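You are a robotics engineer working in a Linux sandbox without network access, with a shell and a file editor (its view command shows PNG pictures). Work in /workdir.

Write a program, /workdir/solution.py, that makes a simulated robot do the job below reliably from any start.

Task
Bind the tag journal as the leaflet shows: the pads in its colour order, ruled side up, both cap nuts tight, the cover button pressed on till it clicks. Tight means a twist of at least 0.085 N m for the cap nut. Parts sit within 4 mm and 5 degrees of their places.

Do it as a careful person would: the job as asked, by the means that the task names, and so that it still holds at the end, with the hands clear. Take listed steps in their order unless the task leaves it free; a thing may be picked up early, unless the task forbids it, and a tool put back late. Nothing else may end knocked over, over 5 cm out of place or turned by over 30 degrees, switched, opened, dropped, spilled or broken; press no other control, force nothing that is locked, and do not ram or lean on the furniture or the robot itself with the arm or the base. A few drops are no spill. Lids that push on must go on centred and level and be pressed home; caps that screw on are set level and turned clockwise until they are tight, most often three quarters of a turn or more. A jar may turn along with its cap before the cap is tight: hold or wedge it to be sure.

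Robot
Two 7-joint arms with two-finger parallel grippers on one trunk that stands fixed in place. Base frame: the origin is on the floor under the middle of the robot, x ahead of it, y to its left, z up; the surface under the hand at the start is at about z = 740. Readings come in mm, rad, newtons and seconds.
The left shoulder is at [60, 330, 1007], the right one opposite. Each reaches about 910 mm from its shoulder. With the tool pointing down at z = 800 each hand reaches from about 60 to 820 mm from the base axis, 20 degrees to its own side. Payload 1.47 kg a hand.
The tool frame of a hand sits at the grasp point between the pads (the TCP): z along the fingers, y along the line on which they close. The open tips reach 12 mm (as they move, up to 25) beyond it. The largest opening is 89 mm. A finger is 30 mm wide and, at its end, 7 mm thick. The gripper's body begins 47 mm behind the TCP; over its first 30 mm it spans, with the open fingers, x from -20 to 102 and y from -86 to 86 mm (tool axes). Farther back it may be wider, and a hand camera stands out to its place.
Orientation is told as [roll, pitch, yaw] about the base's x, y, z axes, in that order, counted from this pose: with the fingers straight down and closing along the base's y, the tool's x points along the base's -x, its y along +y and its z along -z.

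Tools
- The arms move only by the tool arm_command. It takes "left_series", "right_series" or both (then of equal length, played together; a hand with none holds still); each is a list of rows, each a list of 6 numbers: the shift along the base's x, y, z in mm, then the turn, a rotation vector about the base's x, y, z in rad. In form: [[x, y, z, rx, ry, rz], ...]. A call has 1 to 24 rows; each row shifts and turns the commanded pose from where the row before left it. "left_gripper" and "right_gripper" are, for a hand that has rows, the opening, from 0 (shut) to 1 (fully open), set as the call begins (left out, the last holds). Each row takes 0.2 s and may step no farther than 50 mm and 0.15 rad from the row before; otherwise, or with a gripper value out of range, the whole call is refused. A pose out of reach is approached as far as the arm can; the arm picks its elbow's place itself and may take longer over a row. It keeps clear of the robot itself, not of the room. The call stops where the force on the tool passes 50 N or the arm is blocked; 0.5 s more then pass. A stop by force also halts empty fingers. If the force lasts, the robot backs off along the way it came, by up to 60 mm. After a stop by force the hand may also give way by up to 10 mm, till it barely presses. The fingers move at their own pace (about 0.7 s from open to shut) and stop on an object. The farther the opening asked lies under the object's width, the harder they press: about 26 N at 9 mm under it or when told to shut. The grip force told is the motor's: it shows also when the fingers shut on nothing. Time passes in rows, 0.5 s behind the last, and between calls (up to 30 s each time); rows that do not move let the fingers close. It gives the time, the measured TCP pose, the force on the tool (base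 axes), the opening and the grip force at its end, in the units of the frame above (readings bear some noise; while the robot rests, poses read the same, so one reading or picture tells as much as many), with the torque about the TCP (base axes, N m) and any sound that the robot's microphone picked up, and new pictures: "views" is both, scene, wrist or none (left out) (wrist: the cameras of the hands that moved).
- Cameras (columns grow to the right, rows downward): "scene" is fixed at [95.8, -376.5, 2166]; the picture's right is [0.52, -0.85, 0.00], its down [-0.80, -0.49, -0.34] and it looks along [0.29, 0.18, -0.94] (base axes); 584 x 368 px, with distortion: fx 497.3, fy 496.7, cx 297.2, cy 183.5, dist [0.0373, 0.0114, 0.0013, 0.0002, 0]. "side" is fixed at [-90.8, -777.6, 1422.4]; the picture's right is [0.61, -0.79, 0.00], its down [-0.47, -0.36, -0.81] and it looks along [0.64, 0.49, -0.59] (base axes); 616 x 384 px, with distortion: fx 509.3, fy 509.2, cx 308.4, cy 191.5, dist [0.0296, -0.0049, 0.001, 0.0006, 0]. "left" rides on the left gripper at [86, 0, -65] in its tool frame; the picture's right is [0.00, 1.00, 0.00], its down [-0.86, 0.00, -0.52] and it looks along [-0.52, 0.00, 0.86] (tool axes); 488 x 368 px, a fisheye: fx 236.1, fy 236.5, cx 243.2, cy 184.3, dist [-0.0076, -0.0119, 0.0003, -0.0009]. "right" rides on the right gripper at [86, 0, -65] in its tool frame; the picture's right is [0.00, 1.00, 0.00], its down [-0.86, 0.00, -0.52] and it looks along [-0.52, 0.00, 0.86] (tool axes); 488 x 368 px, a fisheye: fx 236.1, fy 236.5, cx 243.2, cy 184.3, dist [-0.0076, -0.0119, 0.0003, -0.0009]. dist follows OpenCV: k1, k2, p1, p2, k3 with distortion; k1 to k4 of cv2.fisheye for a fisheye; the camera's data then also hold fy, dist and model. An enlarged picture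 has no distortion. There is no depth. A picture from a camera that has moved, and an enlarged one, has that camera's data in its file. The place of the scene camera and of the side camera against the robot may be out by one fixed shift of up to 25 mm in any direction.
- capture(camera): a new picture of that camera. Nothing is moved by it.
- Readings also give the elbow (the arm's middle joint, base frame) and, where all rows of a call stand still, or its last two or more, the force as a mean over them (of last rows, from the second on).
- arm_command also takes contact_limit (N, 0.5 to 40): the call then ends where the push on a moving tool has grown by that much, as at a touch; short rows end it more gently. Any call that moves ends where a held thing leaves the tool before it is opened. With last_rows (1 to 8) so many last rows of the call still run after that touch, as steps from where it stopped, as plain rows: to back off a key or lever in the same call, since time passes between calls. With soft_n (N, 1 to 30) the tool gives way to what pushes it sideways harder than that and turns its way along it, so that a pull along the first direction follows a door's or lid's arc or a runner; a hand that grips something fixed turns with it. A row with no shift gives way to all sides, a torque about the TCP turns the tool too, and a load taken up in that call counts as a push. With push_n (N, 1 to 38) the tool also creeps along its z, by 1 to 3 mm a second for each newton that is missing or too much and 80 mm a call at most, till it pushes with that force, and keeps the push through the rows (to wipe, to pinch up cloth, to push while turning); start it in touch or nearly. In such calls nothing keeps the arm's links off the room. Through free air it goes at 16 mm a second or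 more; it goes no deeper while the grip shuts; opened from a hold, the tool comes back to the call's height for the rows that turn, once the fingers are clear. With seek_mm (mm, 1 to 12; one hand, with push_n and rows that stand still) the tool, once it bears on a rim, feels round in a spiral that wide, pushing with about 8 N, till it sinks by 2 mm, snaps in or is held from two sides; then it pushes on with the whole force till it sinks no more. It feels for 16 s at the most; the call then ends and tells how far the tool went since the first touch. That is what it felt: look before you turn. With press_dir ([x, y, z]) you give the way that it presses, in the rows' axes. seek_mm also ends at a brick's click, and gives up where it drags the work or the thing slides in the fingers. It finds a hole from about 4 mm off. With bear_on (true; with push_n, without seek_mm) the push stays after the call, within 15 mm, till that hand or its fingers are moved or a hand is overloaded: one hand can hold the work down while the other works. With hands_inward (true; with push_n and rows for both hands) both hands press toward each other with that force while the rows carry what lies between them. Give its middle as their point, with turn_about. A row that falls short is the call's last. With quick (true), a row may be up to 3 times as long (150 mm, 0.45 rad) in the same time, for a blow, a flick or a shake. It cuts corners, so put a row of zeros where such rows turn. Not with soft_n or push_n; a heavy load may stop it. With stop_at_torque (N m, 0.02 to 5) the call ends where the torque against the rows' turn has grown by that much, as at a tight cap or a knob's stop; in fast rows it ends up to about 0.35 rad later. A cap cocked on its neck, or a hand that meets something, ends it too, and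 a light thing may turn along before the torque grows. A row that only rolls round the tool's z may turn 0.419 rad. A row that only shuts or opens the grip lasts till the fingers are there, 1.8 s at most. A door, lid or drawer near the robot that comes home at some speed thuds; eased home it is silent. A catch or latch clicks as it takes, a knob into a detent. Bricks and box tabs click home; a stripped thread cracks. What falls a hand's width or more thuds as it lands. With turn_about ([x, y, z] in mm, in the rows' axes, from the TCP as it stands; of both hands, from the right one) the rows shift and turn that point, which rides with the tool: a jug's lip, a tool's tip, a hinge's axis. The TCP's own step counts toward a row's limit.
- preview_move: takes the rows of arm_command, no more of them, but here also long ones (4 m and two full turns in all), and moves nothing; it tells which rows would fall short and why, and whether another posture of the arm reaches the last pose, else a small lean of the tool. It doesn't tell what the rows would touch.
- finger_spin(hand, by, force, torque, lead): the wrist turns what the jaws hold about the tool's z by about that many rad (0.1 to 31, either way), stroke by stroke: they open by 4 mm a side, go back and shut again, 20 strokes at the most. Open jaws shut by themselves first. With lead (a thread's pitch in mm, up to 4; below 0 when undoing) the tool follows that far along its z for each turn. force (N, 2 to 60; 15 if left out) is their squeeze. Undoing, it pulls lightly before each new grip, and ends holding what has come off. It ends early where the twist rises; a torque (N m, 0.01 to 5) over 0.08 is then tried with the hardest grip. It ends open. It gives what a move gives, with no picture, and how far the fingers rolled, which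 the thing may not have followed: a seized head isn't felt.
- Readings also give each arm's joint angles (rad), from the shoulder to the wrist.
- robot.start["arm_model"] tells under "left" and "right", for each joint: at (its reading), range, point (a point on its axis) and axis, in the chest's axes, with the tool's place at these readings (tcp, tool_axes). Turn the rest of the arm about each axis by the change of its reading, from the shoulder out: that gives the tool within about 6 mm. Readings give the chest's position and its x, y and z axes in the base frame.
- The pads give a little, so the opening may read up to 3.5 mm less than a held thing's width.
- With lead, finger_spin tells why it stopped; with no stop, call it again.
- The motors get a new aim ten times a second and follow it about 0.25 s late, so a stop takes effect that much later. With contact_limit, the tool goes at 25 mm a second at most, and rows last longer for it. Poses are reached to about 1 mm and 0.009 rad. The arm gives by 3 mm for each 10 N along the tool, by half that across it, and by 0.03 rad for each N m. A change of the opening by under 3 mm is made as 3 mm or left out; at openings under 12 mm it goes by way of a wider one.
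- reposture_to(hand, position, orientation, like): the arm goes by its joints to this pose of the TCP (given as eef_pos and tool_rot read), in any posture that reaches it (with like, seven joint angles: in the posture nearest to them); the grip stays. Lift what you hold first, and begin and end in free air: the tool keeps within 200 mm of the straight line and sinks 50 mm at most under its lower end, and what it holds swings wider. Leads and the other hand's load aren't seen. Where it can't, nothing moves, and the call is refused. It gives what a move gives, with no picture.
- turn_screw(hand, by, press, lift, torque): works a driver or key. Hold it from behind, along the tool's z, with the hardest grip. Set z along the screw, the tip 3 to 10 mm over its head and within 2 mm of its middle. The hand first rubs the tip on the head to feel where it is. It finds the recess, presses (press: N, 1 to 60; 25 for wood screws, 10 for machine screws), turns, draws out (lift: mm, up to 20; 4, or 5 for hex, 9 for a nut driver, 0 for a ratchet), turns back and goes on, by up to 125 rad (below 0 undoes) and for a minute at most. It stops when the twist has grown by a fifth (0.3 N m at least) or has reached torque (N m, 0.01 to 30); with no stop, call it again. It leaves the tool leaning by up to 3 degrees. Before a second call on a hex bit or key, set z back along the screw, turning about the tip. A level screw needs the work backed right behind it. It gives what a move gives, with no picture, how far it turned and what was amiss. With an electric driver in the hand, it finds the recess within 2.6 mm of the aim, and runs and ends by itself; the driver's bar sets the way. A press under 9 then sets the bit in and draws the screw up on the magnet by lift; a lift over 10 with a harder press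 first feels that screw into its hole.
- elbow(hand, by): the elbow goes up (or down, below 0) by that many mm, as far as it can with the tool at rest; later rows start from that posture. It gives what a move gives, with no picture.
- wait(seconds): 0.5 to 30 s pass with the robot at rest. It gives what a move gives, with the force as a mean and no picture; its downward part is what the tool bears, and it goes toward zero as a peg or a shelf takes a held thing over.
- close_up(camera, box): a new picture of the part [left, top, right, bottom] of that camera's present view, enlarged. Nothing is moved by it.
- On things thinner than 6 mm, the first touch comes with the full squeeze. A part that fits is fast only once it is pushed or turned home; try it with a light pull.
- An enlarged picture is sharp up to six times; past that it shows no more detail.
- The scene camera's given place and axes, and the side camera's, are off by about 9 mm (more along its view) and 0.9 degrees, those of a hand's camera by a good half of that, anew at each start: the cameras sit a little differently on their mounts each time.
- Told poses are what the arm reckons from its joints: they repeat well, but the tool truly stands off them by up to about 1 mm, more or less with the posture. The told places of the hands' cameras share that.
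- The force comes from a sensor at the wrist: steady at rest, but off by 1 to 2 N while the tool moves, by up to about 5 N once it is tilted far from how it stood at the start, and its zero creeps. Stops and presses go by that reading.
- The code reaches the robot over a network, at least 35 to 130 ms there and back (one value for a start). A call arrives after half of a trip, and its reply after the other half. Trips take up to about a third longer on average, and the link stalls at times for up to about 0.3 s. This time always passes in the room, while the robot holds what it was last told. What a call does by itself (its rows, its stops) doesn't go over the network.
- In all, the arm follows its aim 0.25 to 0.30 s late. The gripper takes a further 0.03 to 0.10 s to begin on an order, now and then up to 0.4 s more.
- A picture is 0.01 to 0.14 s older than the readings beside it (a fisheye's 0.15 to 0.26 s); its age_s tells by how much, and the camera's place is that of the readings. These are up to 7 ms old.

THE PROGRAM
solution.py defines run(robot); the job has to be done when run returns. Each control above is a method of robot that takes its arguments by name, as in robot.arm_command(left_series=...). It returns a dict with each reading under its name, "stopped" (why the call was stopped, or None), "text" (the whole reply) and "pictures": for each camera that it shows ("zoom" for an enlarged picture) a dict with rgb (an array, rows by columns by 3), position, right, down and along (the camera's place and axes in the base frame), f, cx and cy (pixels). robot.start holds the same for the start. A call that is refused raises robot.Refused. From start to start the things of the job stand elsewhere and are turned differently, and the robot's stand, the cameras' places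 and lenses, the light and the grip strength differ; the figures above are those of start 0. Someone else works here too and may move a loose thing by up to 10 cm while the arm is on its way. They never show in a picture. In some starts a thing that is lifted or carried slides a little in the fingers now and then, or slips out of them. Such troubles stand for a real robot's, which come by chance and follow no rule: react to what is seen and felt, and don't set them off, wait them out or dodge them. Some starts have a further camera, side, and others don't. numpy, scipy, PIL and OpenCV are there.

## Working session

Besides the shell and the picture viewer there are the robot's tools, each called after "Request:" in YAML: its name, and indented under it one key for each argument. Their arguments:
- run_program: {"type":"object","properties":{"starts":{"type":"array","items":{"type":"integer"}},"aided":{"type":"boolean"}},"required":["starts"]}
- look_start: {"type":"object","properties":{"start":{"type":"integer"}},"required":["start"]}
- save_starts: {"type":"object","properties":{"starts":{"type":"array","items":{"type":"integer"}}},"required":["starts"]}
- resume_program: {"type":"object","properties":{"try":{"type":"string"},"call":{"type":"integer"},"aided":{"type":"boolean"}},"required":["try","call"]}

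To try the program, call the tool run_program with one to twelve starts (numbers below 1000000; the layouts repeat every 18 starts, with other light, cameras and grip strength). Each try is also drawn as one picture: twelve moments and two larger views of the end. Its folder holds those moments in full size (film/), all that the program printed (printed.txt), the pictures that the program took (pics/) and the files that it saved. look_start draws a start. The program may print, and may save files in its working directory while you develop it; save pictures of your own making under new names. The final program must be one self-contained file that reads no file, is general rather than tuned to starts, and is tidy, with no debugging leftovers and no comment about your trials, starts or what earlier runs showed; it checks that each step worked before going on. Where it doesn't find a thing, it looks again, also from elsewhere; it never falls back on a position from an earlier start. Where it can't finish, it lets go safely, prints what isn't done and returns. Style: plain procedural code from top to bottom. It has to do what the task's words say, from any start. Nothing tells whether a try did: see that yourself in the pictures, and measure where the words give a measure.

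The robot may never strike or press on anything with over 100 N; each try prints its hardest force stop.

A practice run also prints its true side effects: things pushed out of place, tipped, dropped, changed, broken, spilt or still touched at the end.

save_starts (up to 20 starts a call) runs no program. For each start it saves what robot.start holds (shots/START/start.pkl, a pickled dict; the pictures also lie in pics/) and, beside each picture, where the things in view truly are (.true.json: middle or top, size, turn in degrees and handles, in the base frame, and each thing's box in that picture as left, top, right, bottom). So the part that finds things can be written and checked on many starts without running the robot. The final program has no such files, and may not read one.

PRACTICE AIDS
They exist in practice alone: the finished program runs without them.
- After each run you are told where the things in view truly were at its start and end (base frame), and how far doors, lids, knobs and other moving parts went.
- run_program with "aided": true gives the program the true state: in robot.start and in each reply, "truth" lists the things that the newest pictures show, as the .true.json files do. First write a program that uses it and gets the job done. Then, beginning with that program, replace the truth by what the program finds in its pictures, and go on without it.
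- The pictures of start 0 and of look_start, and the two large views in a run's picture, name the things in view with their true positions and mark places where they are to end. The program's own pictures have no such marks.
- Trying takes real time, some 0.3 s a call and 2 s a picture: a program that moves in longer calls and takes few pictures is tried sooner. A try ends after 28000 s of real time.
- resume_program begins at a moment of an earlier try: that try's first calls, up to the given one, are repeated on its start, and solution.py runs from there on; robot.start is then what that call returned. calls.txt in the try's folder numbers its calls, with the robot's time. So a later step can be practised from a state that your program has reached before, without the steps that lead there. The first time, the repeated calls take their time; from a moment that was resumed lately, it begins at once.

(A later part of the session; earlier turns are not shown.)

```bash
cd /workdir && sed -n 931,1300p solution.py; cp solution.py dev/final_v12.py
```

```text
def make_room(robot, kind, part, ground):
    """Shift a part that the fingers cannot get round."""
    on_rest = kind in ("pad", "cover") and part[2] > TABLE + 12 and beside_journal(part[:3]) > 60
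    (push_along if on_rest else draw_clear)(robot, kind, part, ground)


def pick_up(robot, hand, kind, pose, grasp):
    """Close the fingers on a part. Gives False where they are stopped on their way down to it."""
    width = SIZES[kind][1]
    FAILED.append(grasp)
    travel(robot, hand, raised(grasp, 50), width + 12, still=1)
    go(robot, hand, grasp, touch=5)
    short = told(hand)[2] - grasp[2]
    if short < 2.5 or kind not in HOLES:
        go(robot, hand, raised(AIM[hand], 1.0 * (short > 1.5)), width=width - 9, still=4)
    if abs(NOW[hand + "_width"] - width) > 3.5:
        go(robot, hand, width=max(width + 12, NOW[hand + "_width"] + 4), still=3)
        go(robot, hand, raised(AIM[hand], 30))
        if short > (1 if kind in ("pad", "cover") else 4):
            return False
        raise Setback("the fingers did not close on it")
    FAILED.pop()
    HELD[hand] = kind, compose(inverse(told(hand)), pose)
    return True


def holds(hand):
    return hand in HELD and NOW[hand + "_width"] > SIZES[HELD[hand][0]][1] - 4


def let_go(robot, hand):
    go(robot, hand, raised(AIM[hand], 0.5))
    go(robot, hand, width=NOW[hand + "_width"] + 10, still=3)
    del HELD[hand]
    go(robot, hand, raised(AIM[hand], 25))
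    go(robot, hand, lifted(hand, AIM[hand]), width=OPEN)


def put_aside(robot, hand):
    """Set the held part down on a free part of the table, tipping a toppled nut over. Gives its pose there."""
    kind, held = HELD[hand]
    tilt = np.clip(-held[4] * np.cos(held[3]), -0.3, 1.1)
    if kind.endswith(" nut") and abs(wrap(held[3])) + abs(held[4]) < 0.15:
        tilt = 1.1
    points, busy = clutter([440, -100], 240, 4)
    room = cv2.distanceTransform(np.pad(~busy, 1).astype(np.uint8), cv2.DIST_L2, 5)[1:-1, 1:-1] * 4
    lowest = 15 * np.sin(abs(tilt)) + tip(SIZES[kind][1]) * np.cos(tilt)
    wanted = min(room.max(), 100 if SIZES[kind][0] > 100 or tilt > 1 else 60)
    options = []
    for point, gap in zip(points[::5, ::5].reshape(-1, 3), room[::5, ::5].ravel()):
        for heading in (-1.9, -1.4, -0.7, 0, 0.7, 1.4) if gap > 0.6 * wanted else ():
            pose = np.r_[point[:2], TABLE + lowest, heading, tilt, 0]
            pose[:2] -= (axes(pose) @ held[:3])[:2]
            lie = wrap(heading + held[3] - (kind == "crosswise strip") * np.pi / 2)
            cost = (risk(hand, pose, 60) + strain("right", np.r_[pose[:3], lie, 0, 0])
                    + 2 * (kind.endswith("strip") and abs(lie) > 1.2)
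                    + max(0, wanted - gap) / 10 + np.linalg.norm(pose[:2] - AIM[hand][:2]) / 400
                    + (hand == "left") * max(0, -40 - point[1]) / 20 + max(0, 340 - point[0]) / 40
                    + 0.4 * abs(abs(heading - bearing(hand, point)) - 1.3 * (tilt > 0.2)) + is_near(pose, FAILED, 30))
            options.append((cost, pose))
    _, pose = min(options, key=lambda option: option[0])
    FAILED.append(pose)
    travel(robot, hand, raised(pose, 30), still=1)
    go(robot, hand, raised(pose, -2), touch=4)
    FAILED.pop()
    let_go(robot, hand)
    return compose(pose, held)


def turn_over(robot, hand, button):
    """Turn an upturned button in two quarter turns, taking a new hold while it stands on its edge."""
    hold, options = np.r_[10.5, 0, tip(22) - 4, 0, 0, 0], []
    for turn in (-1.9, -1.3, -0.7, 0.7, 1.3, 1.9):
        steep, level = (compose(np.r_[button[:2], TABLE + height, bearing(hand, button) + turn, tilt, 0], hold)
                        for height, tilt in ((6.5, 1.1), (11.5, -0.3)))
        options.append((risk(hand, steep, 34) + risk(hand, level, 34), steep, level))
    _, steep, level = min(options, key=lambda option: option[0])
    for rise in (0, 4.5):
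        if not pick_up(robot, hand, "upturned button", button, raised(steep, rise)):
            raise Setback("it could not be turned over")
        travel(robot, hand, raised(level, 15), still=1)
        go(robot, hand, raised(level, -2), touch=3)
        let_go(robot, hand)


def true_up(held):
    """Correct the right camera, and the places measured with it, by a plate that seems off the jaws' centre line."""
    lens = LENS["right"]
    looks = lens["looks"] + 1
    shift = -(held[1] + held[3] * (lens["position"][0] - held[0])) / looks
    change = np.r_[[0, shift, 0] @ lens["axes"], [0, 0, -held[3] / looks] @ lens["axes"]]
    LENS["right"] = dict(remounted(lens, change), error=lens["error"] + change, looks=looks)
    SCENE["journal"][1] += shift
    SCENE["cradle"][1] += shift


def in_hand(robot):
    """Look how the part sits in the right hand, where it may have slid."""
    kind, expected = HELD["right"]
    plate, hand, line = kind in HOLES, told("right"), outline(kind)
    if plate:
        x, y, _ = place(expected, line[:, :3]).T
        line = line[(x > 25) | (np.abs(y) < 24) & (x > -15)]
    pose = compose(hand, expected)
    pic = picture(robot, "right", place(pose, [HOLES.get(kind, 0), 0, 0]), 40 if plate else 20)
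    fits = []
    for x, z, tilt in ((0, 0, 0), (0, -4, 0), (0, 4, 0), (5, 0, 0), (-5, 0, 0), (0, 0, 0.1), (0, 0, -0.1)):
        fits.append(fit([pic], line, compose(pose, np.r_[x, 0, z, 0, tilt, 0]), [2, 2, 2, 0.03 * plate, 0.1, 0.02],
                        4 if plate else 2, SIZES[kind][2] * plate))
        if fits[-1][1] > 0.75:
            break
    pose, agree, _ = max(fits, key=lambda result: result[1])
    held = compose(inverse(hand), pose)
    if agree < 0.6 or abs(held[4]) > (0.3 if plate else 0.15):
        raise Setback("it does not sit in the fingers as it should")
    HELD["right"] = kind, held
    if kind in ("pad", "cover") and agree > 0.75:
        true_up(held)


def bring_over(robot, target, point, pin_top):
    """Carry the held part to where the given point of its underside is a little above the pins."""
    kind, held = HELD["right"]
    above = compose(raised(target, pin_top + 15 - place(target, point)[2]), inverse(held * BETWEEN_JAWS))
    if kind in ("pad", "cover") and beside_journal(AIM["right"][:3]) > 0:
        travel(robot, "right", above - np.r_[160 * axes(target)[:, 0], 0, 0, 0], still=0)
    travel(robot, "right", above)


def set_on(robot, target, point, pin_top):
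    """Line the held part up with the pins, most exactly at the given point of its underside, and lower it.

    Gives how far above the target it comes to bear, or minus infinity if it meets nothing.
    """
    hover = raised(target, pin_top + 5 - place(target, point)[2])
    kind, held = HELD["right"][0], HELD["right"][1] * BETWEEN_JAWS
    if kind in RIMS:
        held = np.r_[place(held, point) - point, 0, 0, 0]
    for _ in range(5):
        go(robot, "right", compose(hover, inverse(held)))
        reached = compose(told("right"), held)
        miss = place(reached, point) - place(target, point)
        if np.linalg.norm(miss[:2]) < 0.35 and abs(reached[3] - target[3]) < 0.012:
            break
    go(robot, "right", raised(AIM["right"], -miss[2] - 5), still=0, touch=4)
    height = (place(compose(told("right"), held), point) - place(target, point))[2]
    return height if NOW["stopped"] else -np.inf


# The steps of the leaflet

def seat(kind):
    """The pose that the next plate has when it is threaded on the posts."""
    return compose(SCENE["journal"], np.r_[-HOLES[kind], 0, SIZES[kind][2], 0, 0, 0])


def is_seated(kind, pose):
    holes = [[HOLES[kind], y, 0] for y in (-18, 18)]
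    miss = place(pose, holes) - place(seat(kind), holes)
    return np.abs(miss[:, :2]).max() < 2.5 and np.abs(miss[:, 2]).max() < 4


def thread_plate(robot, kind):
    """Lower a pad, the cover or the strip over the posts and let go."""
    between_holes = np.array([HOLES[kind], 0, -SIZES[kind][2]])
    for nudge in NUDGES:
        bring_over(robot, seat(kind), between_holes, POST_TOP)
        in_hand(robot)
        height = set_on(robot, seat(kind) + [*nudge, 0, 0, 0, 0], between_holes, POST_TOP)
        if -5 < height < POST_TOP - SCENE["journal"][2] - 5:
            return let_go(robot, "right")
        find_posts(robot)
    raise Setback("its holes do not go over the posts")


def is_astray():
    """Whether the journal has ridden up out of its cradle."""
    off = SCENE["journal"] - SCENE["cradle"]
    return np.linalg.norm(off[:2]) > 2 or abs(off[3]) > 0.04


def square_up(robot):
    """Straighten the pads between the jaws, easing them into the cradle if need be, and then the wider cover."""
    grasp, home = (np.r_[place(pose, [-62, 0, 0])[:2], BOARD_TOP + 3 + tip(56), pose[3], 0, 0]
                   for pose in (SCENE["journal"], SCENE["cradle"]))
    travel(robot, "right", raised(grasp, 75), 78, still=1)
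    go(robot, "right", grasp, touch=5)
    go(robot, "right", width=53, still=4)
    if is_astray():
        home[2] = AIM["right"][2]
        go(robot, "right", home + np.sign(home - grasp) * [1.8, 1.2, 0, 0.01, 0, 0], touch=15)
        go(robot, "right", home)
        SCENE["journal"][[0, 1, 3]] = SCENE["cradle"][[0, 1, 3]]
    go(robot, "right", width=78, still=3)
    go(robot, "right", raised(AIM["right"], 25))
    go(robot, "right", width=55, still=4)
    go(robot, "right", width=78, still=3)


def set_nut(robot, post):
    """Stand the held cap nut on its post and press it down lightly, feeling for the thread if it bears too high."""
    target, mouth = np.r_[post[:2], POST_TOP - 4 + 13, 0, 0, 0], np.array([0, 0, -13])
    bring_over(robot, target, mouth, POST_TOP)
    in_hand(robot)
    height = set_on(robot, target, mouth, POST_TOP)
    if height < -5:
        post[:] = find_pin(robot, "post", post, 5)
        raise Setback("it does not meet its post")
    feel = {"seek_mm": 4} if height > 1.3 else {}
    note("right", robot.arm_command(right_series=[[0.0] * 6] * 6, push_n=5, **feel))
    go(robot, "right", width=22, still=3)
    del HELD["right"]


def spin_nut(robot, grasp, turn, twist):
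    """Turn a nut clockwise, by so much at the most. Tells whether it has reached the twist."""
    go(robot, "right", np.r_[grasp[:3], AIM["right"][3], 0, 0], width=22)
    reply = robot.finger_spin(hand="right", by=turn, force=15, torque=twist, lead=0.8)
    AIM["right"][3] -= reply["right_joint angles"][6] - NOW["right_joint angles"][6]
    stopped = note("right", reply)["stopped"] or ""
    if "on nothing" in stopped or NOW["right_width"] < 16:
        raise Setback("the fingers lost it")
    return "torque asked for" in stopped


def tighten_nut(robot, post):
    """Screw the nut on its post down till it is tight, and look that it sits on the strip."""
    down = np.r_[post[:2], SCENE["journal"][2] + 13, 0, 0, 0]
    grasp = raised(down, 4 - 13 + tip(14))
    if np.linalg.norm(AIM["right"][:3] - grasp[:3]) > 15:
        travel(robot, "right", raised(grasp, 30), 26, still=1)
        go(robot, "right", grasp, touch=5)
    if not any(spin_nut(robot, grasp, 12, TIGHT) for _ in range(8)):
        raise Setback("it does not get tight")
    spin_nut(robot, grasp, 2, SNUG)
    go(robot, "right", np.r_[post[:2], down[2] + 20, AIM["right"][3], 0, 0], width=26, still=4)
    pic = picture(robot, "right", down[:3], 20)
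    fits = [fit([pic], outline("nut"), raised(down, rise), [1, 1, 4, 0, 0, 0], 2) for rise in (-4, -1.5, 1)]
    pose, agree, _ = max(fits, key=lambda result: result[1])
    if agree < 0.5 or pose[2] > down[2] + 2.5:
        raise Setback("it is not down on the strip")
    CAPPED.append(post)


def press_button(robot, stud):
    """Press the held button on the cover's stud till it clicks, or else holds against a light pull."""
    target, socket = np.r_[stud[:2], stud[2] - 3 + 8.5, 0, 0, 0], np.array([0, 0, -8.5])
    bring_over(robot, target, socket, stud[2] + 1)
    if set_on(robot, target, socket, stud[2] + 1) < -5:
        stud[:] = find_pin(robot, "stud", stud, 8)
        raise Setback("it does not meet the stud")
    heard = NOW["text"]
    for push in ({"push_n": 13}, {"push_n": 20, "seek_mm": 5}, {"push_n": 30}):
        heard += note("right", robot.arm_command(right_series=[[0.0] * 6] * 8, **push))["text"]
        if re.search("heard:.*(snap|click)", heard):
            return let_go(robot, "right")
    pressed = AIM["right"]
    go(robot, "right", raised(pressed, 23), still=4)
    if NOW["right_wrist_force"][2] > -2.5:
        raise Setback("it does not click")
    go(robot, "right", pressed, touch=8)
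    let_go(robot, "right")


def find_target(robot, kind):
    """Measure what the next part goes on: both posts, the next bare post or the stud."""
    if kind == "button":
        return find_pin(robot, "stud", place(SCENE["journal"], [-97, 0, -1]), 8)
    if not CAPPED:
        find_posts(robot)
    if kind == "nut":
        square_up(robot)
        return find_post(robot, -18 if CAPPED else 18)


def fit_part(robot, part, pin):
    """Fetch a part, by way of the table in front if the right hand cannot take it as it is, and put it on."""
    for _ in range(8):
        joints = NOW["right_joint angles"]
        if abs(joints[0]) > 1.6 or joints[5] < 0:
            park(robot, "right")
        if is_astray() and SCENE["journal"][2] > BOARD_TOP:
            square_up(robot)
            find_posts(robot)
        kind, pose, pic = locate(robot, part)
        if kind in HOLES and is_seated(kind, pose):
            SCENE["journal"][2] += SIZES[kind][2]
            return
        if kind == "nut" and np.linalg.norm(pose[:2] - pin[:2]) < 6:
            return tighten_nut(robot, np.r_[pose[:2], pin[2]])
        ground = relief(pic, kind, pose)
        cost, hand, grasp, kind, pose, direct = min(grasps(kind, pose, ground), key=lambda option: option[0])
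        if cost > (10 if kind.endswith(tuple(HOLES)) else 25):
            make_room(robot, kind, pose, ground)
            continue
        if not pick_up(robot, hand, kind, pose, grasp):
            if beside_journal(pose[:3]) > 0:
                make_room(robot, kind, pose, ground)
            raise Setback("something is in the fingers' way")
        if not direct:
            LEADS[part[0]][0] = put_aside(robot, hand)
            if kind == "upturned button":
                turn_over(robot, hand, LEADS[part[0]][0])
            park(robot, hand)
        elif kind in HOLES:
            thread_plate(robot, kind)
            LEADS[part[0]][0] = seat(kind)
        elif kind == "button":
            return press_button(robot, pin)
        else:
            set_nut(robot, pin)
            LEADS[part[0]][0] = np.r_[pin, 0, 0, 0]
            return tighten_nut(robot, pin)
    raise Setback("it could not be brought to its place")


def clear_hands(robot, name):
    """Put down what is held, note where a part was left or lost, and take the hands away."""
    for hand in SHOULDERS:
        try:
            if holds(hand):
                LEADS[name].insert(0, put_aside(robot, hand))
        finally:
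            if hand in HELD and not holds(hand):
                LEADS[name].insert(0, AIM[hand])
                del HELD[hand]
            if hand not in HELD and NOW[hand + "_grip_force"] > 3:
                go(robot, hand, width=NOW[hand + "_width"] + 10, still=3)
            park(robot, hand)


def persist(robot, name, step, *arguments):
    """Try a step till it works, getting the hands clear after each setback."""
    LEADS.setdefault(name, [])
    for attempt in range(16):
        try:
            if attempt:
                clear_hands(robot, name)
            return step(robot, *arguments)
        except (Setback, robot.Refused, ValueError) as setback:
            print(f"{name}: {setback}")
    raise Setback(name)


def run(robot):
    for hand in SHOULDERS:
        note(hand, robot.start)
        lens = prepared(robot.start["pictures"][hand])
        LENS[hand] = dict(lens, position=local(AIM[hand], lens["position"]), axes=axes(AIM[hand]).T @ lens["axes"],
                          error=np.zeros(6), looks=0)
    todo = [("pads", "pad", None), ("cover", "cover", RED), ("strip", "strip", BLACK),
            ("first cap nut", "nut", BRASS), ("second cap nut", "nut", BRASS), ("button", "button", None)]
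    try:
        persist(robot, "start", clear_hands, "start")
        todo[:1] = persist(robot, "looking round", get_ready)
        while todo:
            name, kind, _ = todo[0]
            pin = persist(robot, name, find_target, kind)
            persist(robot, name, fit_part, todo[0], pin)
            del todo[0]
        print("The journal is bound.")
    except Setback:
        print("Not done:", ", ".join(name for name, _, _ in todo))
    try:
        persist(robot, "end", clear_hands, "end")
    except Setback:
        print("The hands could not be taken clear.")
```

Request:
run_program:
  starts: [4048,4049,4050,4051,4052,4053,4054,4055,4056,4057,4058,4059]

```text
start 4048: the program ran to its end; ended at 1046 s after 423 calls; force stops 0; side effects: none; picture: runs/081_start4048/film.png
truly, at the start (base frame, mm): paper pad middle [427.0, 165.0, 757.0], turned -73.0 degrees; paper pad middle [515.0, -373.0, 757.0], turned -100.0 degrees; paper pad middle [486.0, -1.0, 757.0], turned -71.0 degrees; paper pad middle [400.0, 249.0, 757.0], turned -73.0 degrees; paper pad middle [485.0, -547.0, 757.0], turned -100.0 degrees; paper pad middle [532.0, -287.0, 757.0], turned -99.0 degrees; paper pad middle [455.0, 81.0, 757.0], turned -73.0 degrees; cover board middle [499.0, -460.0, 758.0], turned -100.0 degrees; binding strip middle [663.0, 190.0, 756.0], turned -93.0 degrees; cap nut middle [604.0, -52.0, 747.0], turned 0.0 degrees; cap nut middle [676.0, -306.0, 747.0], turned 123.0 degrees; cover button middle [829.0, -435.0, 746.0], turned 21.0 degrees; back board middle [565.0, -150.0, 783.0], turned -90.0 degrees; fittings board middle [661.0, 155.0, 747.0], turned -93.0 degrees; paper rest middle [440.0, 123.0, 747.0], turned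 -72.0 degrees; paper rest middle [504.0, -416.0, 747.0], turned -100.0 degrees
truly, at the end (base frame, mm): paper pad middle [566.0, -150.0, 759.0], turned -91.0 degrees; paper pad middle [566.0, -149.0, 765.0], turned -91.0 degrees; paper pad middle [566.0, -149.0, 771.0], turned -91.0 degrees; paper pad middle [566.0, -149.0, 777.0], turned -90.0 degrees; paper pad middle [566.0, -149.0, 783.0], turned -91.0 degrees; paper pad middle [566.0, -149.0, 789.0], turned -91.0 degrees; paper pad middle [566.0, -149.0, 795.0], turned -91.0 degrees; cover board middle [565.0, -149.0, 802.0], turned -91.0 degrees; binding strip middle [628.0, -150.0, 804.0], turned -91.0 degrees; cap nut middle [627.0, -168.0, 814.0], turned -88.0 degrees; cap nut middle [627.0, -132.0, 814.0], turned 106.0 degrees; cover button middle [530.0, -148.0, 808.0], turned 101.0 degrees; paper rest middle [504.0, -416.0, 747.0], turned -100.0 degrees; fittings board middle [697.0, -450.0, 743.0], turned -90.0 degrees
pad 6: stopped in row 5 (right hand): the held thing left the tool
The journal is bound.

start 4049: the program ran to its end; ended at 1082 s after 451 calls; force stops 0; side effects: none; picture: runs/081_start4049/film.png
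truly, at the start (base frame, mm): paper pad middle [487.0, 139.0, 757.0], turned -86.0 degrees; paper pad middle [417.0, -401.0, 757.0], turned -74.0 degrees; paper pad middle [506.0, -36.0, 757.0], turned -84.0 degrees; paper pad middle [480.0, 226.0, 757.0], turned -86.0 degrees; paper pad middle [467.0, -570.0, 757.0], turned -74.0 degrees; paper pad middle [394.0, -316.0, 757.0], turned -72.0 degrees; paper pad middle [495.0, 51.0, 757.0], turned -86.0 degrees; cover board middle [442.0, -485.0, 758.0], turned -74.0 degrees; binding strip middle [678.0, 67.0, 756.0], turned -97.0 degrees; cap nut middle [711.0, -139.0, 747.0], turned -99.0 degrees; cap nut middle [674.0, -267.0, 747.0], turned 55.0 degrees; cover button middle [583.0, -452.0, 746.0], turned 153.0 degrees; paper rest middle [489.0, 95.0, 747.0], turned -85.0 degrees; back board middle [565.0, -200.0, 783.0], turned -90.0 degrees
truly, at the end (base frame, mm): paper pad middle [566.0, -200.0, 759.0], turned -90.0 degrees; paper pad middle [566.0, -200.0, 765.0], turned -90.0 degrees; paper pad middle [566.0, -200.0, 771.0], turned -90.0 degrees; paper pad middle [566.0, -200.0, 777.0], turned -90.0 degrees; paper pad middle [566.0, -200.0, 783.0], turned -90.0 degrees; paper pad middle [566.0, -200.0, 789.0], turned -90.0 degrees; paper pad middle [566.0, -200.0, 795.0], turned -90.0 degrees; cover board middle [566.0, -200.0, 802.0], turned -90.0 degrees; binding strip middle [627.0, -200.0, 804.0], turned -89.0 degrees; cap nut middle [627.0, -182.0, 814.0], turned 83.0 degrees; cap nut middle [627.0, -218.0, 814.0], turned 66.0 degrees; cover button middle [531.0, -200.0, 808.0], turned 168.0 degrees; paper rest middle [426.0, -444.0, 747.0], turned -74.0 degrees; fittings board middle [697.0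, -500.0, 743.0], turned -90.0 degrees
pad 4: the posts are not seen clearly
pad 7: stopped in row 5 (right hand): the held thing left the tool
strip: the fingers did not close on it
strip: stopped in row 4 (left hand): the held thing left the tool
The journal is bound.

start 4050: the program ran to its end; ended at 1005 s after 407 calls; force stops 0; side effects: none; picture: runs/081_start4050/film.png
truly, at the start (base frame, mm): paper pad middle [437.0, 167.0, 757.0], turned -89.0 degrees; paper pad middle [467.0, -391.0, 757.0], turned -92.0 degrees; paper pad middle [449.0, -9.0, 757.0], turned -86.0 degrees; paper pad middle [433.0, 255.0, 757.0], turned -89.0 degrees; paper pad middle [460.0, -567.0, 757.0], turned -92.0 degrees; paper pad middle [472.0, -304.0, 757.0], turned -91.0 degrees; paper pad middle [441.0, 79.0, 757.0], turned -89.0 degrees; cover board middle [463.0, -479.0, 758.0], turned -92.0 degrees; binding strip middle [753.0, 178.0, 756.0], turned -126.0 degrees; cap nut middle [676.0, -216.0, 747.0], turned -22.0 degrees; cap nut middle [710.0, -657.0, 747.0], turned 145.0 degrees; cover button middle [747.0, -202.0, 746.0], turned -111.0 degrees; paper rest middle [438.0, 123.0, 747.0], turned -88.0 degrees; back board middle [565.0, -150.0, 783.0], turned -90.0 degrees; fittings board middle [732.0, 150.0, 747.0], turned -126.0 degrees; paper rest middle [462.0, -435.0, 747.0], turned -92.0 degrees
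truly, at the end (base frame, mm): paper pad middle [566.0, -150.0, 759.0], turned -90.0 degrees; paper pad middle [566.0, -150.0, 765.0], turned -90.0 degrees; paper pad middle [566.0, -150.0, 771.0], turned -90.0 degrees; paper pad middle [566.0, -150.0, 777.0], turned -90.0 degrees; paper pad middle [566.0, -150.0, 783.0], turned -90.0 degrees; paper pad middle [566.0, -150.0, 789.0], turned -90.0 degrees; paper pad middle [566.0, -150.0, 795.0], turned -90.0 degrees; cover board middle [566.0, -150.0, 802.0], turned -90.0 degrees; binding strip middle [627.0, -150.0, 804.0], turned -90.0 degrees; cap nut middle [627.0, -168.0, 814.0], turned -13.0 degrees; cap nut middle [628.0, -132.0, 814.0], turned -122.0 degrees; cover button middle [531.0, -150.0, 808.0], turned -156.0 degrees; paper rest middle [462.0, -435.0, 747.0], turned -92.0 degrees; fittings board middle [697.0, -450.0, 743.0], turned -90.0 degrees
The journal is bound.

start 4051: the program ran to its end; ended at 1167 s after 479 calls; force stops 0; side effects: none; picture: runs/081_start4051/film.png
truly, at the start (base frame, mm): paper pad middle [486.0, 195.0, 757.0], turned -74.0 degrees; paper pad middle [577.0, -328.0, 757.0], turned -87.0 degrees; paper pad middle [543.0, 29.0, 757.0], turned -71.0 degrees; paper pad middle [460.0, 279.0, 757.0], turned -74.0 degrees; paper pad middle [585.0, -503.0, 757.0], turned -87.0 degrees; paper pad middle [575.0, -240.0, 757.0], turned -86.0 degrees; paper pad middle [513.0, 111.0, 757.0], turned -74.0 degrees; cover board middle [580.0, -416.0, 758.0], turned -87.0 degrees; binding strip middle [715.0, 280.0, 756.0], turned -86.0 degrees; cap nut middle [677.0, -13.0, 747.0], turned 15.0 degrees; cap nut middle [388.0, -411.0, 747.0],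 turned 78.0 degrees; cover button middle [682.0, -187.0, 746.0], turned 13.0 degrees; back board middle [565.0, -100.0, 783.0], turned -90.0 degrees; paper rest middle [498.0, 153.0, 747.0], turned -73.0 degrees; paper rest middle [575.0, -372.0, 747.0], turned -87.0 degrees
truly, at the end (base frame, mm): paper pad middle [566.0, -100.0, 759.0], turned -90.0 degrees; paper pad middle [566.0, -100.0, 765.0], turned -90.0 degrees; paper pad middle [567.0, -100.0, 771.0], turned -90.0 degrees; paper pad middle [567.0, -100.0, 777.0], turned -90.0 degrees; paper pad middle [566.0, -99.0, 783.0], turned -90.0 degrees; paper pad middle [565.0, -99.0, 789.0], turned -90.0 degrees; paper pad middle [566.0, -99.0, 795.0], turned -90.0 degrees; cover board middle [565.0, -99.0, 802.0], turned -91.0 degrees; binding strip middle [627.0, -99.0, 804.0], turned -90.0 degrees; cap nut middle [628.0, -82.0, 814.0], turned -29.0 degrees; cap nut middle [627.0, -118.0, 814.0], turned 68.0 degrees; cover button middle [530.0, -99.0, 808.0], turned 13.0 degrees; paper rest middle [575.0, -372.0, 747.0], turned -87.0 degrees; fittings board middle [697.0, -400.0, 743.0], turned -90.0 degrees
pad 4: stopped in row 8 (right hand): the held thing left the tool
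pad 5: stopped in row 17 (right hand): the held thing left the tool
pad 5: the fingers did not close on it
strip: stopped in row 9 (left hand): the held thing left the tool
The journal is bound.

start 4052: the program ran to its end; ended at 1123 s after 484 calls; force stops 0; side effects: none; picture: runs/081_start4052/film.png
truly, at the start (base frame, mm): paper pad middle [521.0, 2.0, 757.0], turned -83.0 degrees; paper pad middle [516.0, -517.0, 757.0], turned -75.0 degrees; paper pad middle [551.0, -172.0, 757.0], turned -80.0 degrees; paper pad middle [508.0, 89.0, 757.0], turned -83.0 degrees; paper pad middle [563.0, -687.0, 757.0], turned -75.0 degrees; paper pad middle [495.0, -432.0, 757.0], turned -73.0 degrees; paper pad middle [534.0, -85.0, 757.0], turned -83.0 degrees; cover board middle [539.0, -602.0, 758.0], turned -75.0 degrees; binding strip middle [667.0, 38.0, 756.0], turned -75.0 degrees; cap nut middle [759.0, -255.0, 747.0], turned -98.0 degrees; cap nut middle [807.0, -626.0, 747.0], turned -116.0 degrees; cover button middle [713.0, -418.0, 746.0], turned 145.0 degrees; back board middle [615.0, -300.0, 783.0], turned -90.0 degrees; paper rest middle [526.0, -42.0, 747.0], turned -81.0 degrees; paper rest middle [525.0, -560.0, 747.0], turned -75.0 degrees; leaflet middle [888.0, -218.0, 873.0], turned -88.0 degrees
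truly, at the end (base frame, mm): paper pad middle [615.0, -300.0, 759.0], turned -91.0 degrees; paper pad middle [616.0, -300.0, 765.0], turned -90.0 degrees; paper pad middle [616.0, -301.0, 771.0], turned -90.0 degrees; paper pad middle [616.0, -300.0, 777.0], turned -91.0 degrees; paper pad middle [616.0, -300.0, 783.0], turned -91.0 degrees; paper pad middle [616.0, -301.0, 789.0], turned -90.0 degrees; paper pad middle [616.0, -301.0, 795.0], turned -90.0 degrees; cover board middle [615.0, -300.0, 802.0], turned -91.0 degrees; binding strip middle [677.0, -300.0, 804.0], turned -89.0 degrees; cap nut middle [677.0, -318.0, 814.0], turned -148.0 degrees; cap nut middle [677.0, -282.0, 814.0], turned -44.0 degrees; cover button middle [580.0, -300.0, 808.0], turned 163.0 degrees; paper rest middle [525.0, -560.0, 747.0], turned -75.0 degrees; back board middle [615.0, -300.0, 783.0], turned -90.0 degrees
strip: stopped in row 6 (right hand): the held thing left the tool
strip: something is in the fingers' way
second cap nut: the fingers did not close on it
The journal is bound.

start 4053: the program ran to its end; ended at 1117 s after 474 calls; force stops 0; side effects: none; picture: runs/081_start4053/film.png
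truly, at the start (base frame, mm): paper pad middle [457.0, 99.0, 757.0], turned -73.0 degrees; paper pad middle [504.0, -418.0, 757.0], turned -83.0 degrees; paper pad middle [516.0, -67.0, 757.0], turned -71.0 degrees; paper pad middle [430.0, 182.0, 757.0], turned -73.0 degrees; paper pad middle [524.0, -593.0, 757.0], turned -83.0 degrees; paper pad middle [496.0, -330.0, 757.0], turned -82.0 degrees; paper pad middle [485.0, 15.0, 757.0], turned -73.0 degrees; cover board middle [513.0, -505.0, 758.0], turned -83.0 degrees; binding strip middle [665.0, 31.0, 756.0], turned -80.0 degrees; cap nut middle [717.0, -122.0, 747.0], turned 1.0 degrees; cap nut middle [701.0, -306.0, 747.0], turned 178.0 degrees; cover button middle [729.0, -261.0, 746.0], turned 125.0 degrees; back board middle [565.0, -200.0, 783.0], turned -90.0 degrees; paper rest middle [470.0, 56.0, 747.0], turned -72.0 degrees; paper rest middle [505.0, -462.0, 747.0], turned -83.0 degrees; leaflet middle [882.0, -236.0, 873.0], turned -92.0 degrees
truly, at the end (base frame, mm): paper pad middle [566.0, -199.0, 759.0], turned -90.0 degrees; paper pad middle [566.0, -199.0, 765.0], turned -90.0 degrees; paper pad middle [567.0, -200.0, 771.0], turned -90.0 degrees; paper pad middle [566.0, -199.0, 777.0], turned -90.0 degrees; paper pad middle [567.0, -199.0, 783.0], turned -90.0 degrees; paper pad middle [566.0, -200.0, 789.0], turned -90.0 degrees; paper pad middle [567.0, -200.0, 795.0], turned -90.0 degrees; cover board middle [566.0, -200.0, 802.0], turned -90.0 degrees; binding strip middle [628.0, -200.0, 804.0], turned -90.0 degrees; cap nut middle [628.0, -181.0, 814.0], turned -61.0 degrees; cap nut middle [628.0, -217.0, 814.0], turned 159.0 degrees; cover button middle [531.0, -200.0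, 808.0], turned -11.0 degrees; paper rest middle [505.0, -462.0, 747.0], turned -83.0 degrees; fittings board middle [697.0, -500.0, 743.0], turned -90.0 degrees
strip: the fingers did not close on it
The journal is bound.

start 4054: the program ran to its end; ended at 1068 s after 452 calls; force stops 0; side effects: none; picture: runs/081_start4054/film.png
truly, at the start (base frame, mm): paper pad middle [434.0, 86.0, 757.0], turned -91.0 degrees; paper pad middle [531.0, -419.0, 757.0], turned -89.0 degrees; paper pad middle [438.0, -90.0, 757.0], turned -89.0 degrees; paper pad middle [434.0, 174.0, 757.0], turned -91.0 degrees; paper pad middle [533.0, -595.0, 757.0], turned -89.0 degrees; paper pad middle [532.0, -331.0, 757.0], turned -88.0 degrees; paper pad middle [434.0, -2.0, 757.0], turned -91.0 degrees; cover board middle [531.0, -507.0, 758.0], turned -89.0 degrees; binding strip middle [598.0, 190.0, 756.0], turned -75.0 degrees; cap nut middle [726.0, -51.0, 747.0], turned -33.0 degrees; cap nut middle [681.0, -376.0, 747.0], turned 147.0 degrees; cover button middle [768.0, -533.0, 746.0], turned -59.0 degrees; back board middle [565.0, -200.0, 783.0], turned -90.0 degrees; paper rest middle [432.0, 42.0, 747.0], turned -90.0 degrees; fittings board middle [608.0, 156.0, 747.0], turned -75.0 degrees; paper rest middle [528.0, -463.0, 747.0], turned -89.0 degrees
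truly, at the end (base frame, mm): paper pad middle [566.0, -199.0, 759.0], turned -91.0 degrees; paper pad middle [566.0, -199.0, 765.0], turned -91.0 degrees; paper pad middle [566.0, -199.0, 771.0], turned -91.0 degrees; paper pad middle [566.0, -199.0, 777.0], turned -91.0 degrees; paper pad middle [567.0, -199.0, 783.0], turned -91.0 degrees; paper pad middle [566.0, -199.0, 789.0], turned -91.0 degrees; paper pad middle [566.0, -199.0, 795.0], turned -91.0 degrees; cover board middle [566.0, -199.0, 802.0], turned -91.0 degrees; binding strip middle [628.0, -200.0, 804.0], turned -91.0 degrees; cap nut middle [628.0, -182.0, 814.0], turned -149.0 degrees; cap nut middle [627.0, -218.0, 814.0], turned 124.0 degrees; cover button middle [531.0, -199.0, 808.0], turned 7.0 degrees; paper rest middle [528.0, -463.0, 747.0], turned -89.0 degrees; fittings board middle [697.0, -500.0, 743.0], turned -90.0 degrees
pad 5: stopped in row 4 (right hand): the held thing left the tool
button: stopped in row 13 (right hand): the held thing left the tool
The journal is bound.

start 4055: the program ran to its end; ended at 1163 s after 488 calls; force stops 0; side effects: none; picture: runs/081_start4055/film.png
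truly, at the start (base frame, mm): paper pad middle [470.0, 62.0, 757.0], turned -74.0 degrees; paper pad middle [612.0, -496.0, 757.0], turned -102.0 degrees; paper pad middle [525.0, -106.0, 757.0], turned -72.0 degrees; paper pad middle [445.0, 146.0, 757.0], turned -74.0 degrees; paper pad middle [574.0, -668.0, 757.0], turned -102.0 degrees; paper pad middle [633.0, -411.0, 757.0], turned -101.0 degrees; paper pad middle [496.0, -23.0, 757.0], turned -74.0 degrees; cover board middle [593.0, -582.0, 758.0], turned -102.0 degrees; binding strip middle [699.0, 100.0, 756.0], turned -68.0 degrees; cap nut middle [803.0, -51.0, 747.0], turned -53.0 degrees; cap nut middle [765.0, -445.0, 747.0], turned -149.0 degrees; cover button middle [760.0, -272.0, 746.0], turned 49.0 degrees; back board middle [615.0, -250.0, 783.0], turned -90.0 degrees; paper rest middle [481.0, 19.0, 747.0], turned -73.0 degrees; fittings board middle [712.0, 68.0, 747.0], turned -68.0 degrees
truly, at the end (base frame, mm): paper pad middle [616.0, -249.0, 759.0], turned -90.0 degrees; paper pad middle [616.0, -249.0, 765.0], turned -90.0 degrees; paper pad middle [617.0, -249.0, 771.0], turned -91.0 degrees; paper pad middle [617.0, -249.0, 777.0], turned -90.0 degrees; paper pad middle [616.0, -250.0, 783.0], turned -90.0 degrees; paper pad middle [617.0, -249.0, 789.0], turned -91.0 degrees; paper pad middle [616.0, -249.0, 795.0], turned -91.0 degrees; cover board middle [615.0, -249.0, 802.0], turned -91.0 degrees; binding strip middle [678.0, -249.0, 804.0], turned -91.0 degrees; cap nut middle [678.0, -232.0, 814.0], turned -4.0 degrees; cap nut middle [678.0, -268.0, 814.0], turned -94.0 degrees; cover button middle [580.0, -249.0, 808.0], turned 47.0 degrees; paper rest middle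 [599.0, -538.0, 747.0], turned -102.0 degrees
strip: the fingers did not close on it
strip: the fingers did not close on it
The journal is bound.

start 4056: the program ran to its end; ended at 1090 s after 436 calls; force stops 0; side effects: none; picture: runs/081_start4056/film.png
truly, at the start (base frame, mm): paper pad middle [518.0, 132.0, 757.0], turned -66.0 degrees; paper pad middle [510.0, -423.0, 757.0], turned -82.0 degrees; paper pad middle [596.0, -26.0, 757.0], turned -64.0 degrees; paper pad middle [480.0, 212.0, 757.0], turned -66.0 degrees; paper pad middle [534.0, -597.0, 757.0], turned -82.0 degrees; paper pad middle [500.0, -335.0, 757.0], turned -81.0 degrees; paper pad middle [555.0, 53.0, 757.0], turned -66.0 degrees; cover board middle [522.0, -510.0, 758.0], turned -82.0 degrees; binding strip middle [734.0, 80.0, 756.0], turned -64.0 degrees; cap nut middle [859.0, 103.0, 747.0], turned -27.0 degrees; cap nut middle [733.0, -262.0, 747.0], turned 43.0 degrees; cover button middle [792.0, -244.0, 746.0], turned -138.0 degrees; back board middle [615.0, -200.0, 783.0], turned -90.0 degrees; paper rest middle [535.0, 92.0, 747.0], turned -65.0 degrees; paper rest middle [513.0, -467.0, 747.0], turned -82.0 degrees; fittings board middle [749.0, 49.0, 747.0], turned -64.0 degrees
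truly, at the end (base frame, mm): paper pad middle [616.0, -199.0, 759.0], turned -90.0 degrees; paper pad middle [616.0, -199.0, 765.0], turned -90.0 degrees; paper pad middle [617.0, -199.0, 771.0], turned -90.0 degrees; paper pad middle [616.0, -199.0, 777.0], turned -90.0 degrees; paper pad middle [617.0, -199.0, 783.0], turned -90.0 degrees; paper pad middle [617.0, -199.0, 789.0], turned -91.0 degrees; paper pad middle [616.0, -199.0, 795.0], turned -91.0 degrees; cover board middle [615.0, -199.0, 802.0], turned -91.0 degrees; binding strip middle [677.0, -200.0, 804.0], turned -89.0 degrees; cap nut middle [678.0, -181.0, 814.0], turned -131.0 degrees; cap nut middle [678.0, -217.0, 814.0], turned 11.0 degrees; cover button middle [580.0, -198.0, 808.0], turned -73.0 degrees; paper rest middle [513.0, -467.0, 747.0], turned -82.0 degrees
The journal is bound.

start 4057: the program ran to its end; ended at 1052 s after 439 calls; force stops 0; side effects: none; picture: runs/081_start4057/film.png
truly, at the start (base frame, mm): paper pad middle [493.0, 117.0, 757.0], turned -101.0 degrees; paper pad middle [492.0, -409.0, 757.0], turned -112.0 degrees; paper pad middle [467.0, -58.0, 757.0], turned -98.0 degrees; paper pad middle [507.0, 203.0, 757.0], turned -101.0 degrees; paper pad middle [425.0, -572.0, 757.0], turned -112.0 degrees; paper pad middle [528.0, -329.0, 757.0], turned -111.0 degrees; paper pad middle [478.0, 30.0, 757.0], turned -101.0 degrees; cover board middle [458.0, -491.0, 758.0], turned -112.0 degrees; binding strip middle [635.0, 40.0, 756.0], turned -61.0 degrees; cap nut middle [687.0, -197.0, 747.0], turned -116.0 degrees; cap nut middle [702.0, -99.0, 747.0], turned -156.0 degrees; cover button middle [668.0, -622.0, 750.0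], turned -80.0 degrees; paper rest middle [484.0, 74.0, 747.0], turned -100.0 degrees; back board middle [565.0, -200.0, 783.0], turned -90.0 degrees; fittings board middle [652.0, 9.0, 747.0], turned -61.0 degrees
truly, at the end (base frame, mm): paper pad middle [566.0, -200.0, 759.0], turned -90.0 degrees; paper pad middle [567.0, -200.0, 765.0], turned -90.0 degrees; paper pad middle [567.0, -199.0, 771.0], turned -90.0 degrees; paper pad middle [567.0, -200.0, 777.0], turned -90.0 degrees; paper pad middle [567.0, -200.0, 783.0], turned -90.0 degrees; paper pad middle [566.0, -200.0, 789.0], turned -90.0 degrees; paper pad middle [566.0, -200.0, 795.0], turned -91.0 degrees; cover board middle [566.0, -199.0, 802.0], turned -91.0 degrees; binding strip middle [628.0, -200.0, 804.0], turned -91.0 degrees; cap nut middle [627.0, -218.0, 814.0], turned -140.0 degrees; cap nut middle [628.0, -182.0, 814.0], turned 174.0 degrees; cover button middle [531.0, -199.0, 808.0], turned -151.0 degrees; paper rest middle [472.0, -449.0, 747.0], turned -112.0 degrees; fittings board middle [678.0, -540.0, 743.0], turned -80.0 degrees
pad 1: stopped in row 12 (right hand): the held thing left the tool
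pad 3: stopped in row 10 (right hand): the held thing left the tool
cover: stopped in row 7 (right hand): the held thing left the tool
cover: stopped in row 3 (right hand): the held thing left the tool
The journal is bound.

start 4058: the program ran to its end; ended at 1162 s after 510 calls; force stops 0; side effects: none; picture: runs/081_start4058/film.png
truly, at the start (base frame, mm): paper pad middle [539.0, 222.0, 757.0], turned -86.0 degrees; paper pad middle [427.0, -313.0, 757.0], turned -84.0 degrees; paper pad middle [559.0, 47.0, 757.0], turned -84.0 degrees; paper pad middle [531.0, 310.0, 757.0], turned -86.0 degrees; paper pad middle [446.0, -488.0, 757.0], turned -84.0 degrees; paper pad middle [419.0, -226.0, 757.0], turned -83.0 degrees; paper pad middle [547.0, 134.0, 757.0], turned -86.0 degrees; cover board middle [436.0, -401.0, 758.0], turned -84.0 degrees; binding strip middle [737.0, 181.0, 756.0], turned -97.0 degrees; cap nut middle [841.0, 245.0, 747.0], turned 147.0 degrees; cap nut middle [649.0, -233.0, 747.0], turned 18.0 degrees; cover button middle [610.0, -195.0, 746.0], turned 167.0 degrees; paper rest middle [541.0, 178.0, 747.0], turned -85.0 degrees; back board middle [565.0, -100.0, 783.0], turned -90.0 degrees
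truly, at the end (base frame, mm): paper pad middle [565.0, -99.0, 759.0], turned -90.0 degrees; paper pad middle [565.0, -99.0, 765.0], turned -90.0 degrees; paper pad middle [566.0, -99.0, 771.0], turned -90.0 degrees; paper pad middle [566.0, -99.0, 777.0], turned -90.0 degrees; paper pad middle [566.0, -99.0, 783.0], turned -90.0 degrees; paper pad middle [566.0, -99.0, 789.0], turned -90.0 degrees; paper pad middle [565.0, -99.0, 795.0], turned -90.0 degrees; cover board middle [565.0, -99.0, 802.0], turned -90.0 degrees; binding strip middle [626.0, -99.0, 804.0], turned -90.0 degrees; cap nut middle [627.0, -81.0, 814.0], turned 122.0 degrees; cap nut middle [627.0, -117.0, 814.0], turned -20.0 degrees; cover button middle [530.0, -99.0, 808.0], turned -134.0 degrees; paper rest middle [428.0, -357.0, 747.0], turned -84.0 degrees; fittings board middle [697.0, -400.0, 743.0], turned -90.0 degrees
pad 3: stopped in row 4 (right hand): the held thing left the tool
The journal is bound.

start 4059: the program ran to its end; ended at 1083 s after 442 calls; force stops 0; side effects: none; picture: runs/081_start4059/film.png
truly, at the start (base frame, mm): paper pad middle [491.0, 92.0, 757.0], turned -77.0 degrees; paper pad middle [573.0, -402.0, 757.0], turned -101.0 degrees; paper pad middle [540.0, -77.0, 757.0], turned -74.0 degrees; paper pad middle [469.0, 177.0, 757.0], turned -77.0 degrees; paper pad middle [539.0, -575.0, 757.0], turned -101.0 degrees; paper pad middle [592.0, -316.0, 757.0], turned -100.0 degrees; paper pad middle [514.0, 7.0, 757.0], turned -77.0 degrees; cover board middle [555.0, -488.0, 758.0], turned -101.0 degrees; binding strip middle [762.0, 108.0, 756.0], turned -63.0 degrees; cap nut middle [698.0, -199.0, 747.0], turned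 -135.0 degrees; cap nut middle [742.0, -156.0, 747.0], turned 163.0 degrees; cover button middle [726.0, -365.0, 746.0], turned 39.0 degrees; back board middle [565.0, -200.0, 783.0], turned -90.0 degrees; paper rest middle [561.0, -445.0, 747.0], turned -101.0 degrees; paper rest middle [501.0, 49.0, 747.0], turned -75.0 degrees; fittings board middle [697.0, -500.0, 743.0], turned -90.0 degrees
truly, at the end (base frame, mm): paper pad middle [566.0, -200.0, 759.0], turned -90.0 degrees; paper pad middle [565.0, -200.0, 765.0], turned -90.0 degrees; paper pad middle [566.0, -200.0, 771.0], turned -90.0 degrees; paper pad middle [566.0, -200.0, 777.0], turned -90.0 degrees; paper pad middle [566.0, -200.0, 783.0], turned -90.0 degrees; paper pad middle [565.0, -200.0, 789.0], turned -90.0 degrees; paper pad middle [566.0, -200.0, 795.0], turned -90.0 degrees; cover board middle [565.0, -200.0, 802.0], turned -90.0 degrees; binding strip middle [627.0, -200.0, 804.0], turned -91.0 degrees; cap nut middle [628.0, -182.0, 814.0], turned -162.0 degrees; cap nut middle [627.0, -218.0, 814.0], turned 100.0 degrees; cover button middle [530.0, -200.0, 808.0], turned 9.0 degrees; paper rest middle [561.0, -445.0, 747.0], turned -101.0 degrees; fittings board middle [697.0, -500.0, 743.0], turned -90.0 degrees
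strip: the fingers did not close on it
The journal is bound.
```

View /workdir/runs/081_start4051/film.png

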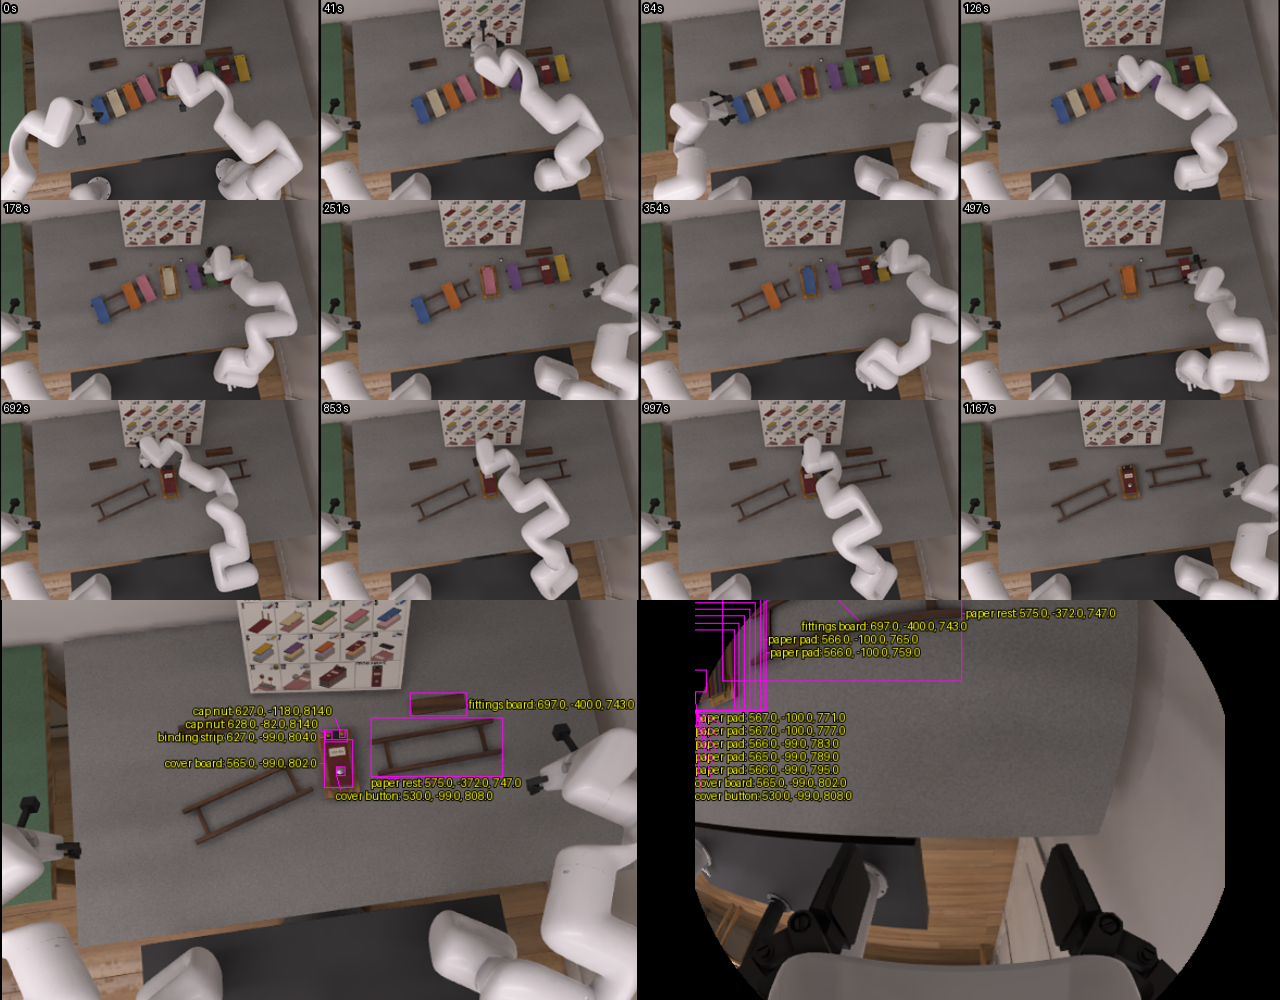

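```bash
cd /workdir && ls runs/081_start4051 runs/081_start4051/film; ls runs/081_start4051/pics | wc -l; head -c 1500 runs/081_start4051/calls.txt; echo; grep -n "finger_spin" runs/081_start4051/calls.txt | cut -c1-400; cmp solution.py dev/final_v12.py && echo same
```

```text
runs/081_start4051:
calls.txt
film
film.png
pics
printed.txt
solution.py

runs/081_start4051/film:
00_0s.png
01_41s.png
02_84s.png
03_126s.png
04_178s.png
05_251s.png
06_354s.png
07_497s.png
08_692s.png
09_853s.png
10_997s.png
11_1167s.png
260
1 0.8 s arm_command
2 3.8 s reposture_to
3 4.6 s arm_command
4 7.7 s reposture_to
5 11.9 s arm_command
6 12.0 s capture
7 14.7 s arm_command
8 14.8 s capture
9 17.2 s arm_command
10 17.3 s capture
11 18.2 s arm_command
12 20.5 s reposture_to
13 22.4 s arm_command
14 22.4 s capture
15 25.1 s arm_command
16 25.2 s capture
17 27.6 s arm_command
18 27.7 s capture
19 32.4 s arm_command
20 32.5 s capture
21 35.1 s arm_command
22 35.2 s capture
23 37.6 s arm_command
24 37.8 s capture
25 41.2 s arm_command
26 41.3 s capture
27 48.6 s arm_command
28 51.2 s reposture_to
29 55.7 s arm_command
30 55.8 s close_up
31 60.4 s arm_command
32 60.5 s close_up
33 63.0 s arm_command
34 63.1 s close_up
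35 67.1 s arm_command
36 67.2 s close_up
37 69.2 s arm_command
38 69.3 s close_up
39 73.6 s arm_command
40 73.7 s close_up
41 76.1 s arm_command
42 76.2 s close_up
43 84.4 s arm_command
44 86.7 s reposture_to
45 91.0 s arm_command
46 91.0 s close_up
47 95.7 s arm_command
48 95.8 s close_up
49 98.2 s arm_command
50 98.3 s close_up
51 102.4 s arm_command
52 102.5 s close_up
53 104.5 s arm_command
54 104.6 s close_up
55 108.8 s arm_command
56 108.9 s close_up
57 111.4 s arm_command
58 111.5 s close_up
59 118.9 s arm_command
60 119.0 s close_up
61 121.2 s arm_command
62 121.3 s close_up
63 123.6 s arm_command
64 123.7 s close_up
65 126.0 s arm_command
66 126.0 s close_up
67 130.9 s arm_command
68 131.0 s capture
69 131.2 s close_up
70 133.4 s arm_command
71 137.3 s arm_command
72 138.9 s arm_command
73 
407:407 765.6 s finger_spin
409:409 805.8 s finger_spin
411:411 853.0 s finger_spin
413:413 875.3 s finger_spin
415:415 887.3 s finger_spin
447:447 995.7 s finger_spin
449:449 1042.9 s finger_spin
451:451 1090.4 s finger_spin
453:453 1113.0 s finger_spin
455:455 1126.0 s finger_spin
same
```

```bash
cd /workdir && ls runs/081_start4051/pics | head -30; cat runs/081_start4051/pics/$(ls runs/081_start4051/pics | grep json | sed -n 20p) | head -c 800
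```

```text
000_left.json
000_left.png
000_right.json
000_right.png
000_scene.json
000_scene.png
000_side.json
000_side.png
007_left.json
007_left.png
010_left.json
010_left.png
012_left.json
012_left.png
017_right.json
017_right.png
019_right.json
019_right.png
022_right.json
022_right.png
024_right.json
024_right.png
027_right.json
027_right.png
029_right.json
029_right.png
032_right.json
032_right.png
038_zoom.json
038_zoom.png
{"position": [476.8, 197.5, 950.0], "right": [-0.9513, -0.3083, -0.0013], "down": [-0.2907, 0.8956, 0.3368], "along": [-0.1027, 0.3208, -0.9416], "f": 308.0, "cx": 249.7, "cy": 378.4, "age_s": 0.174}
```

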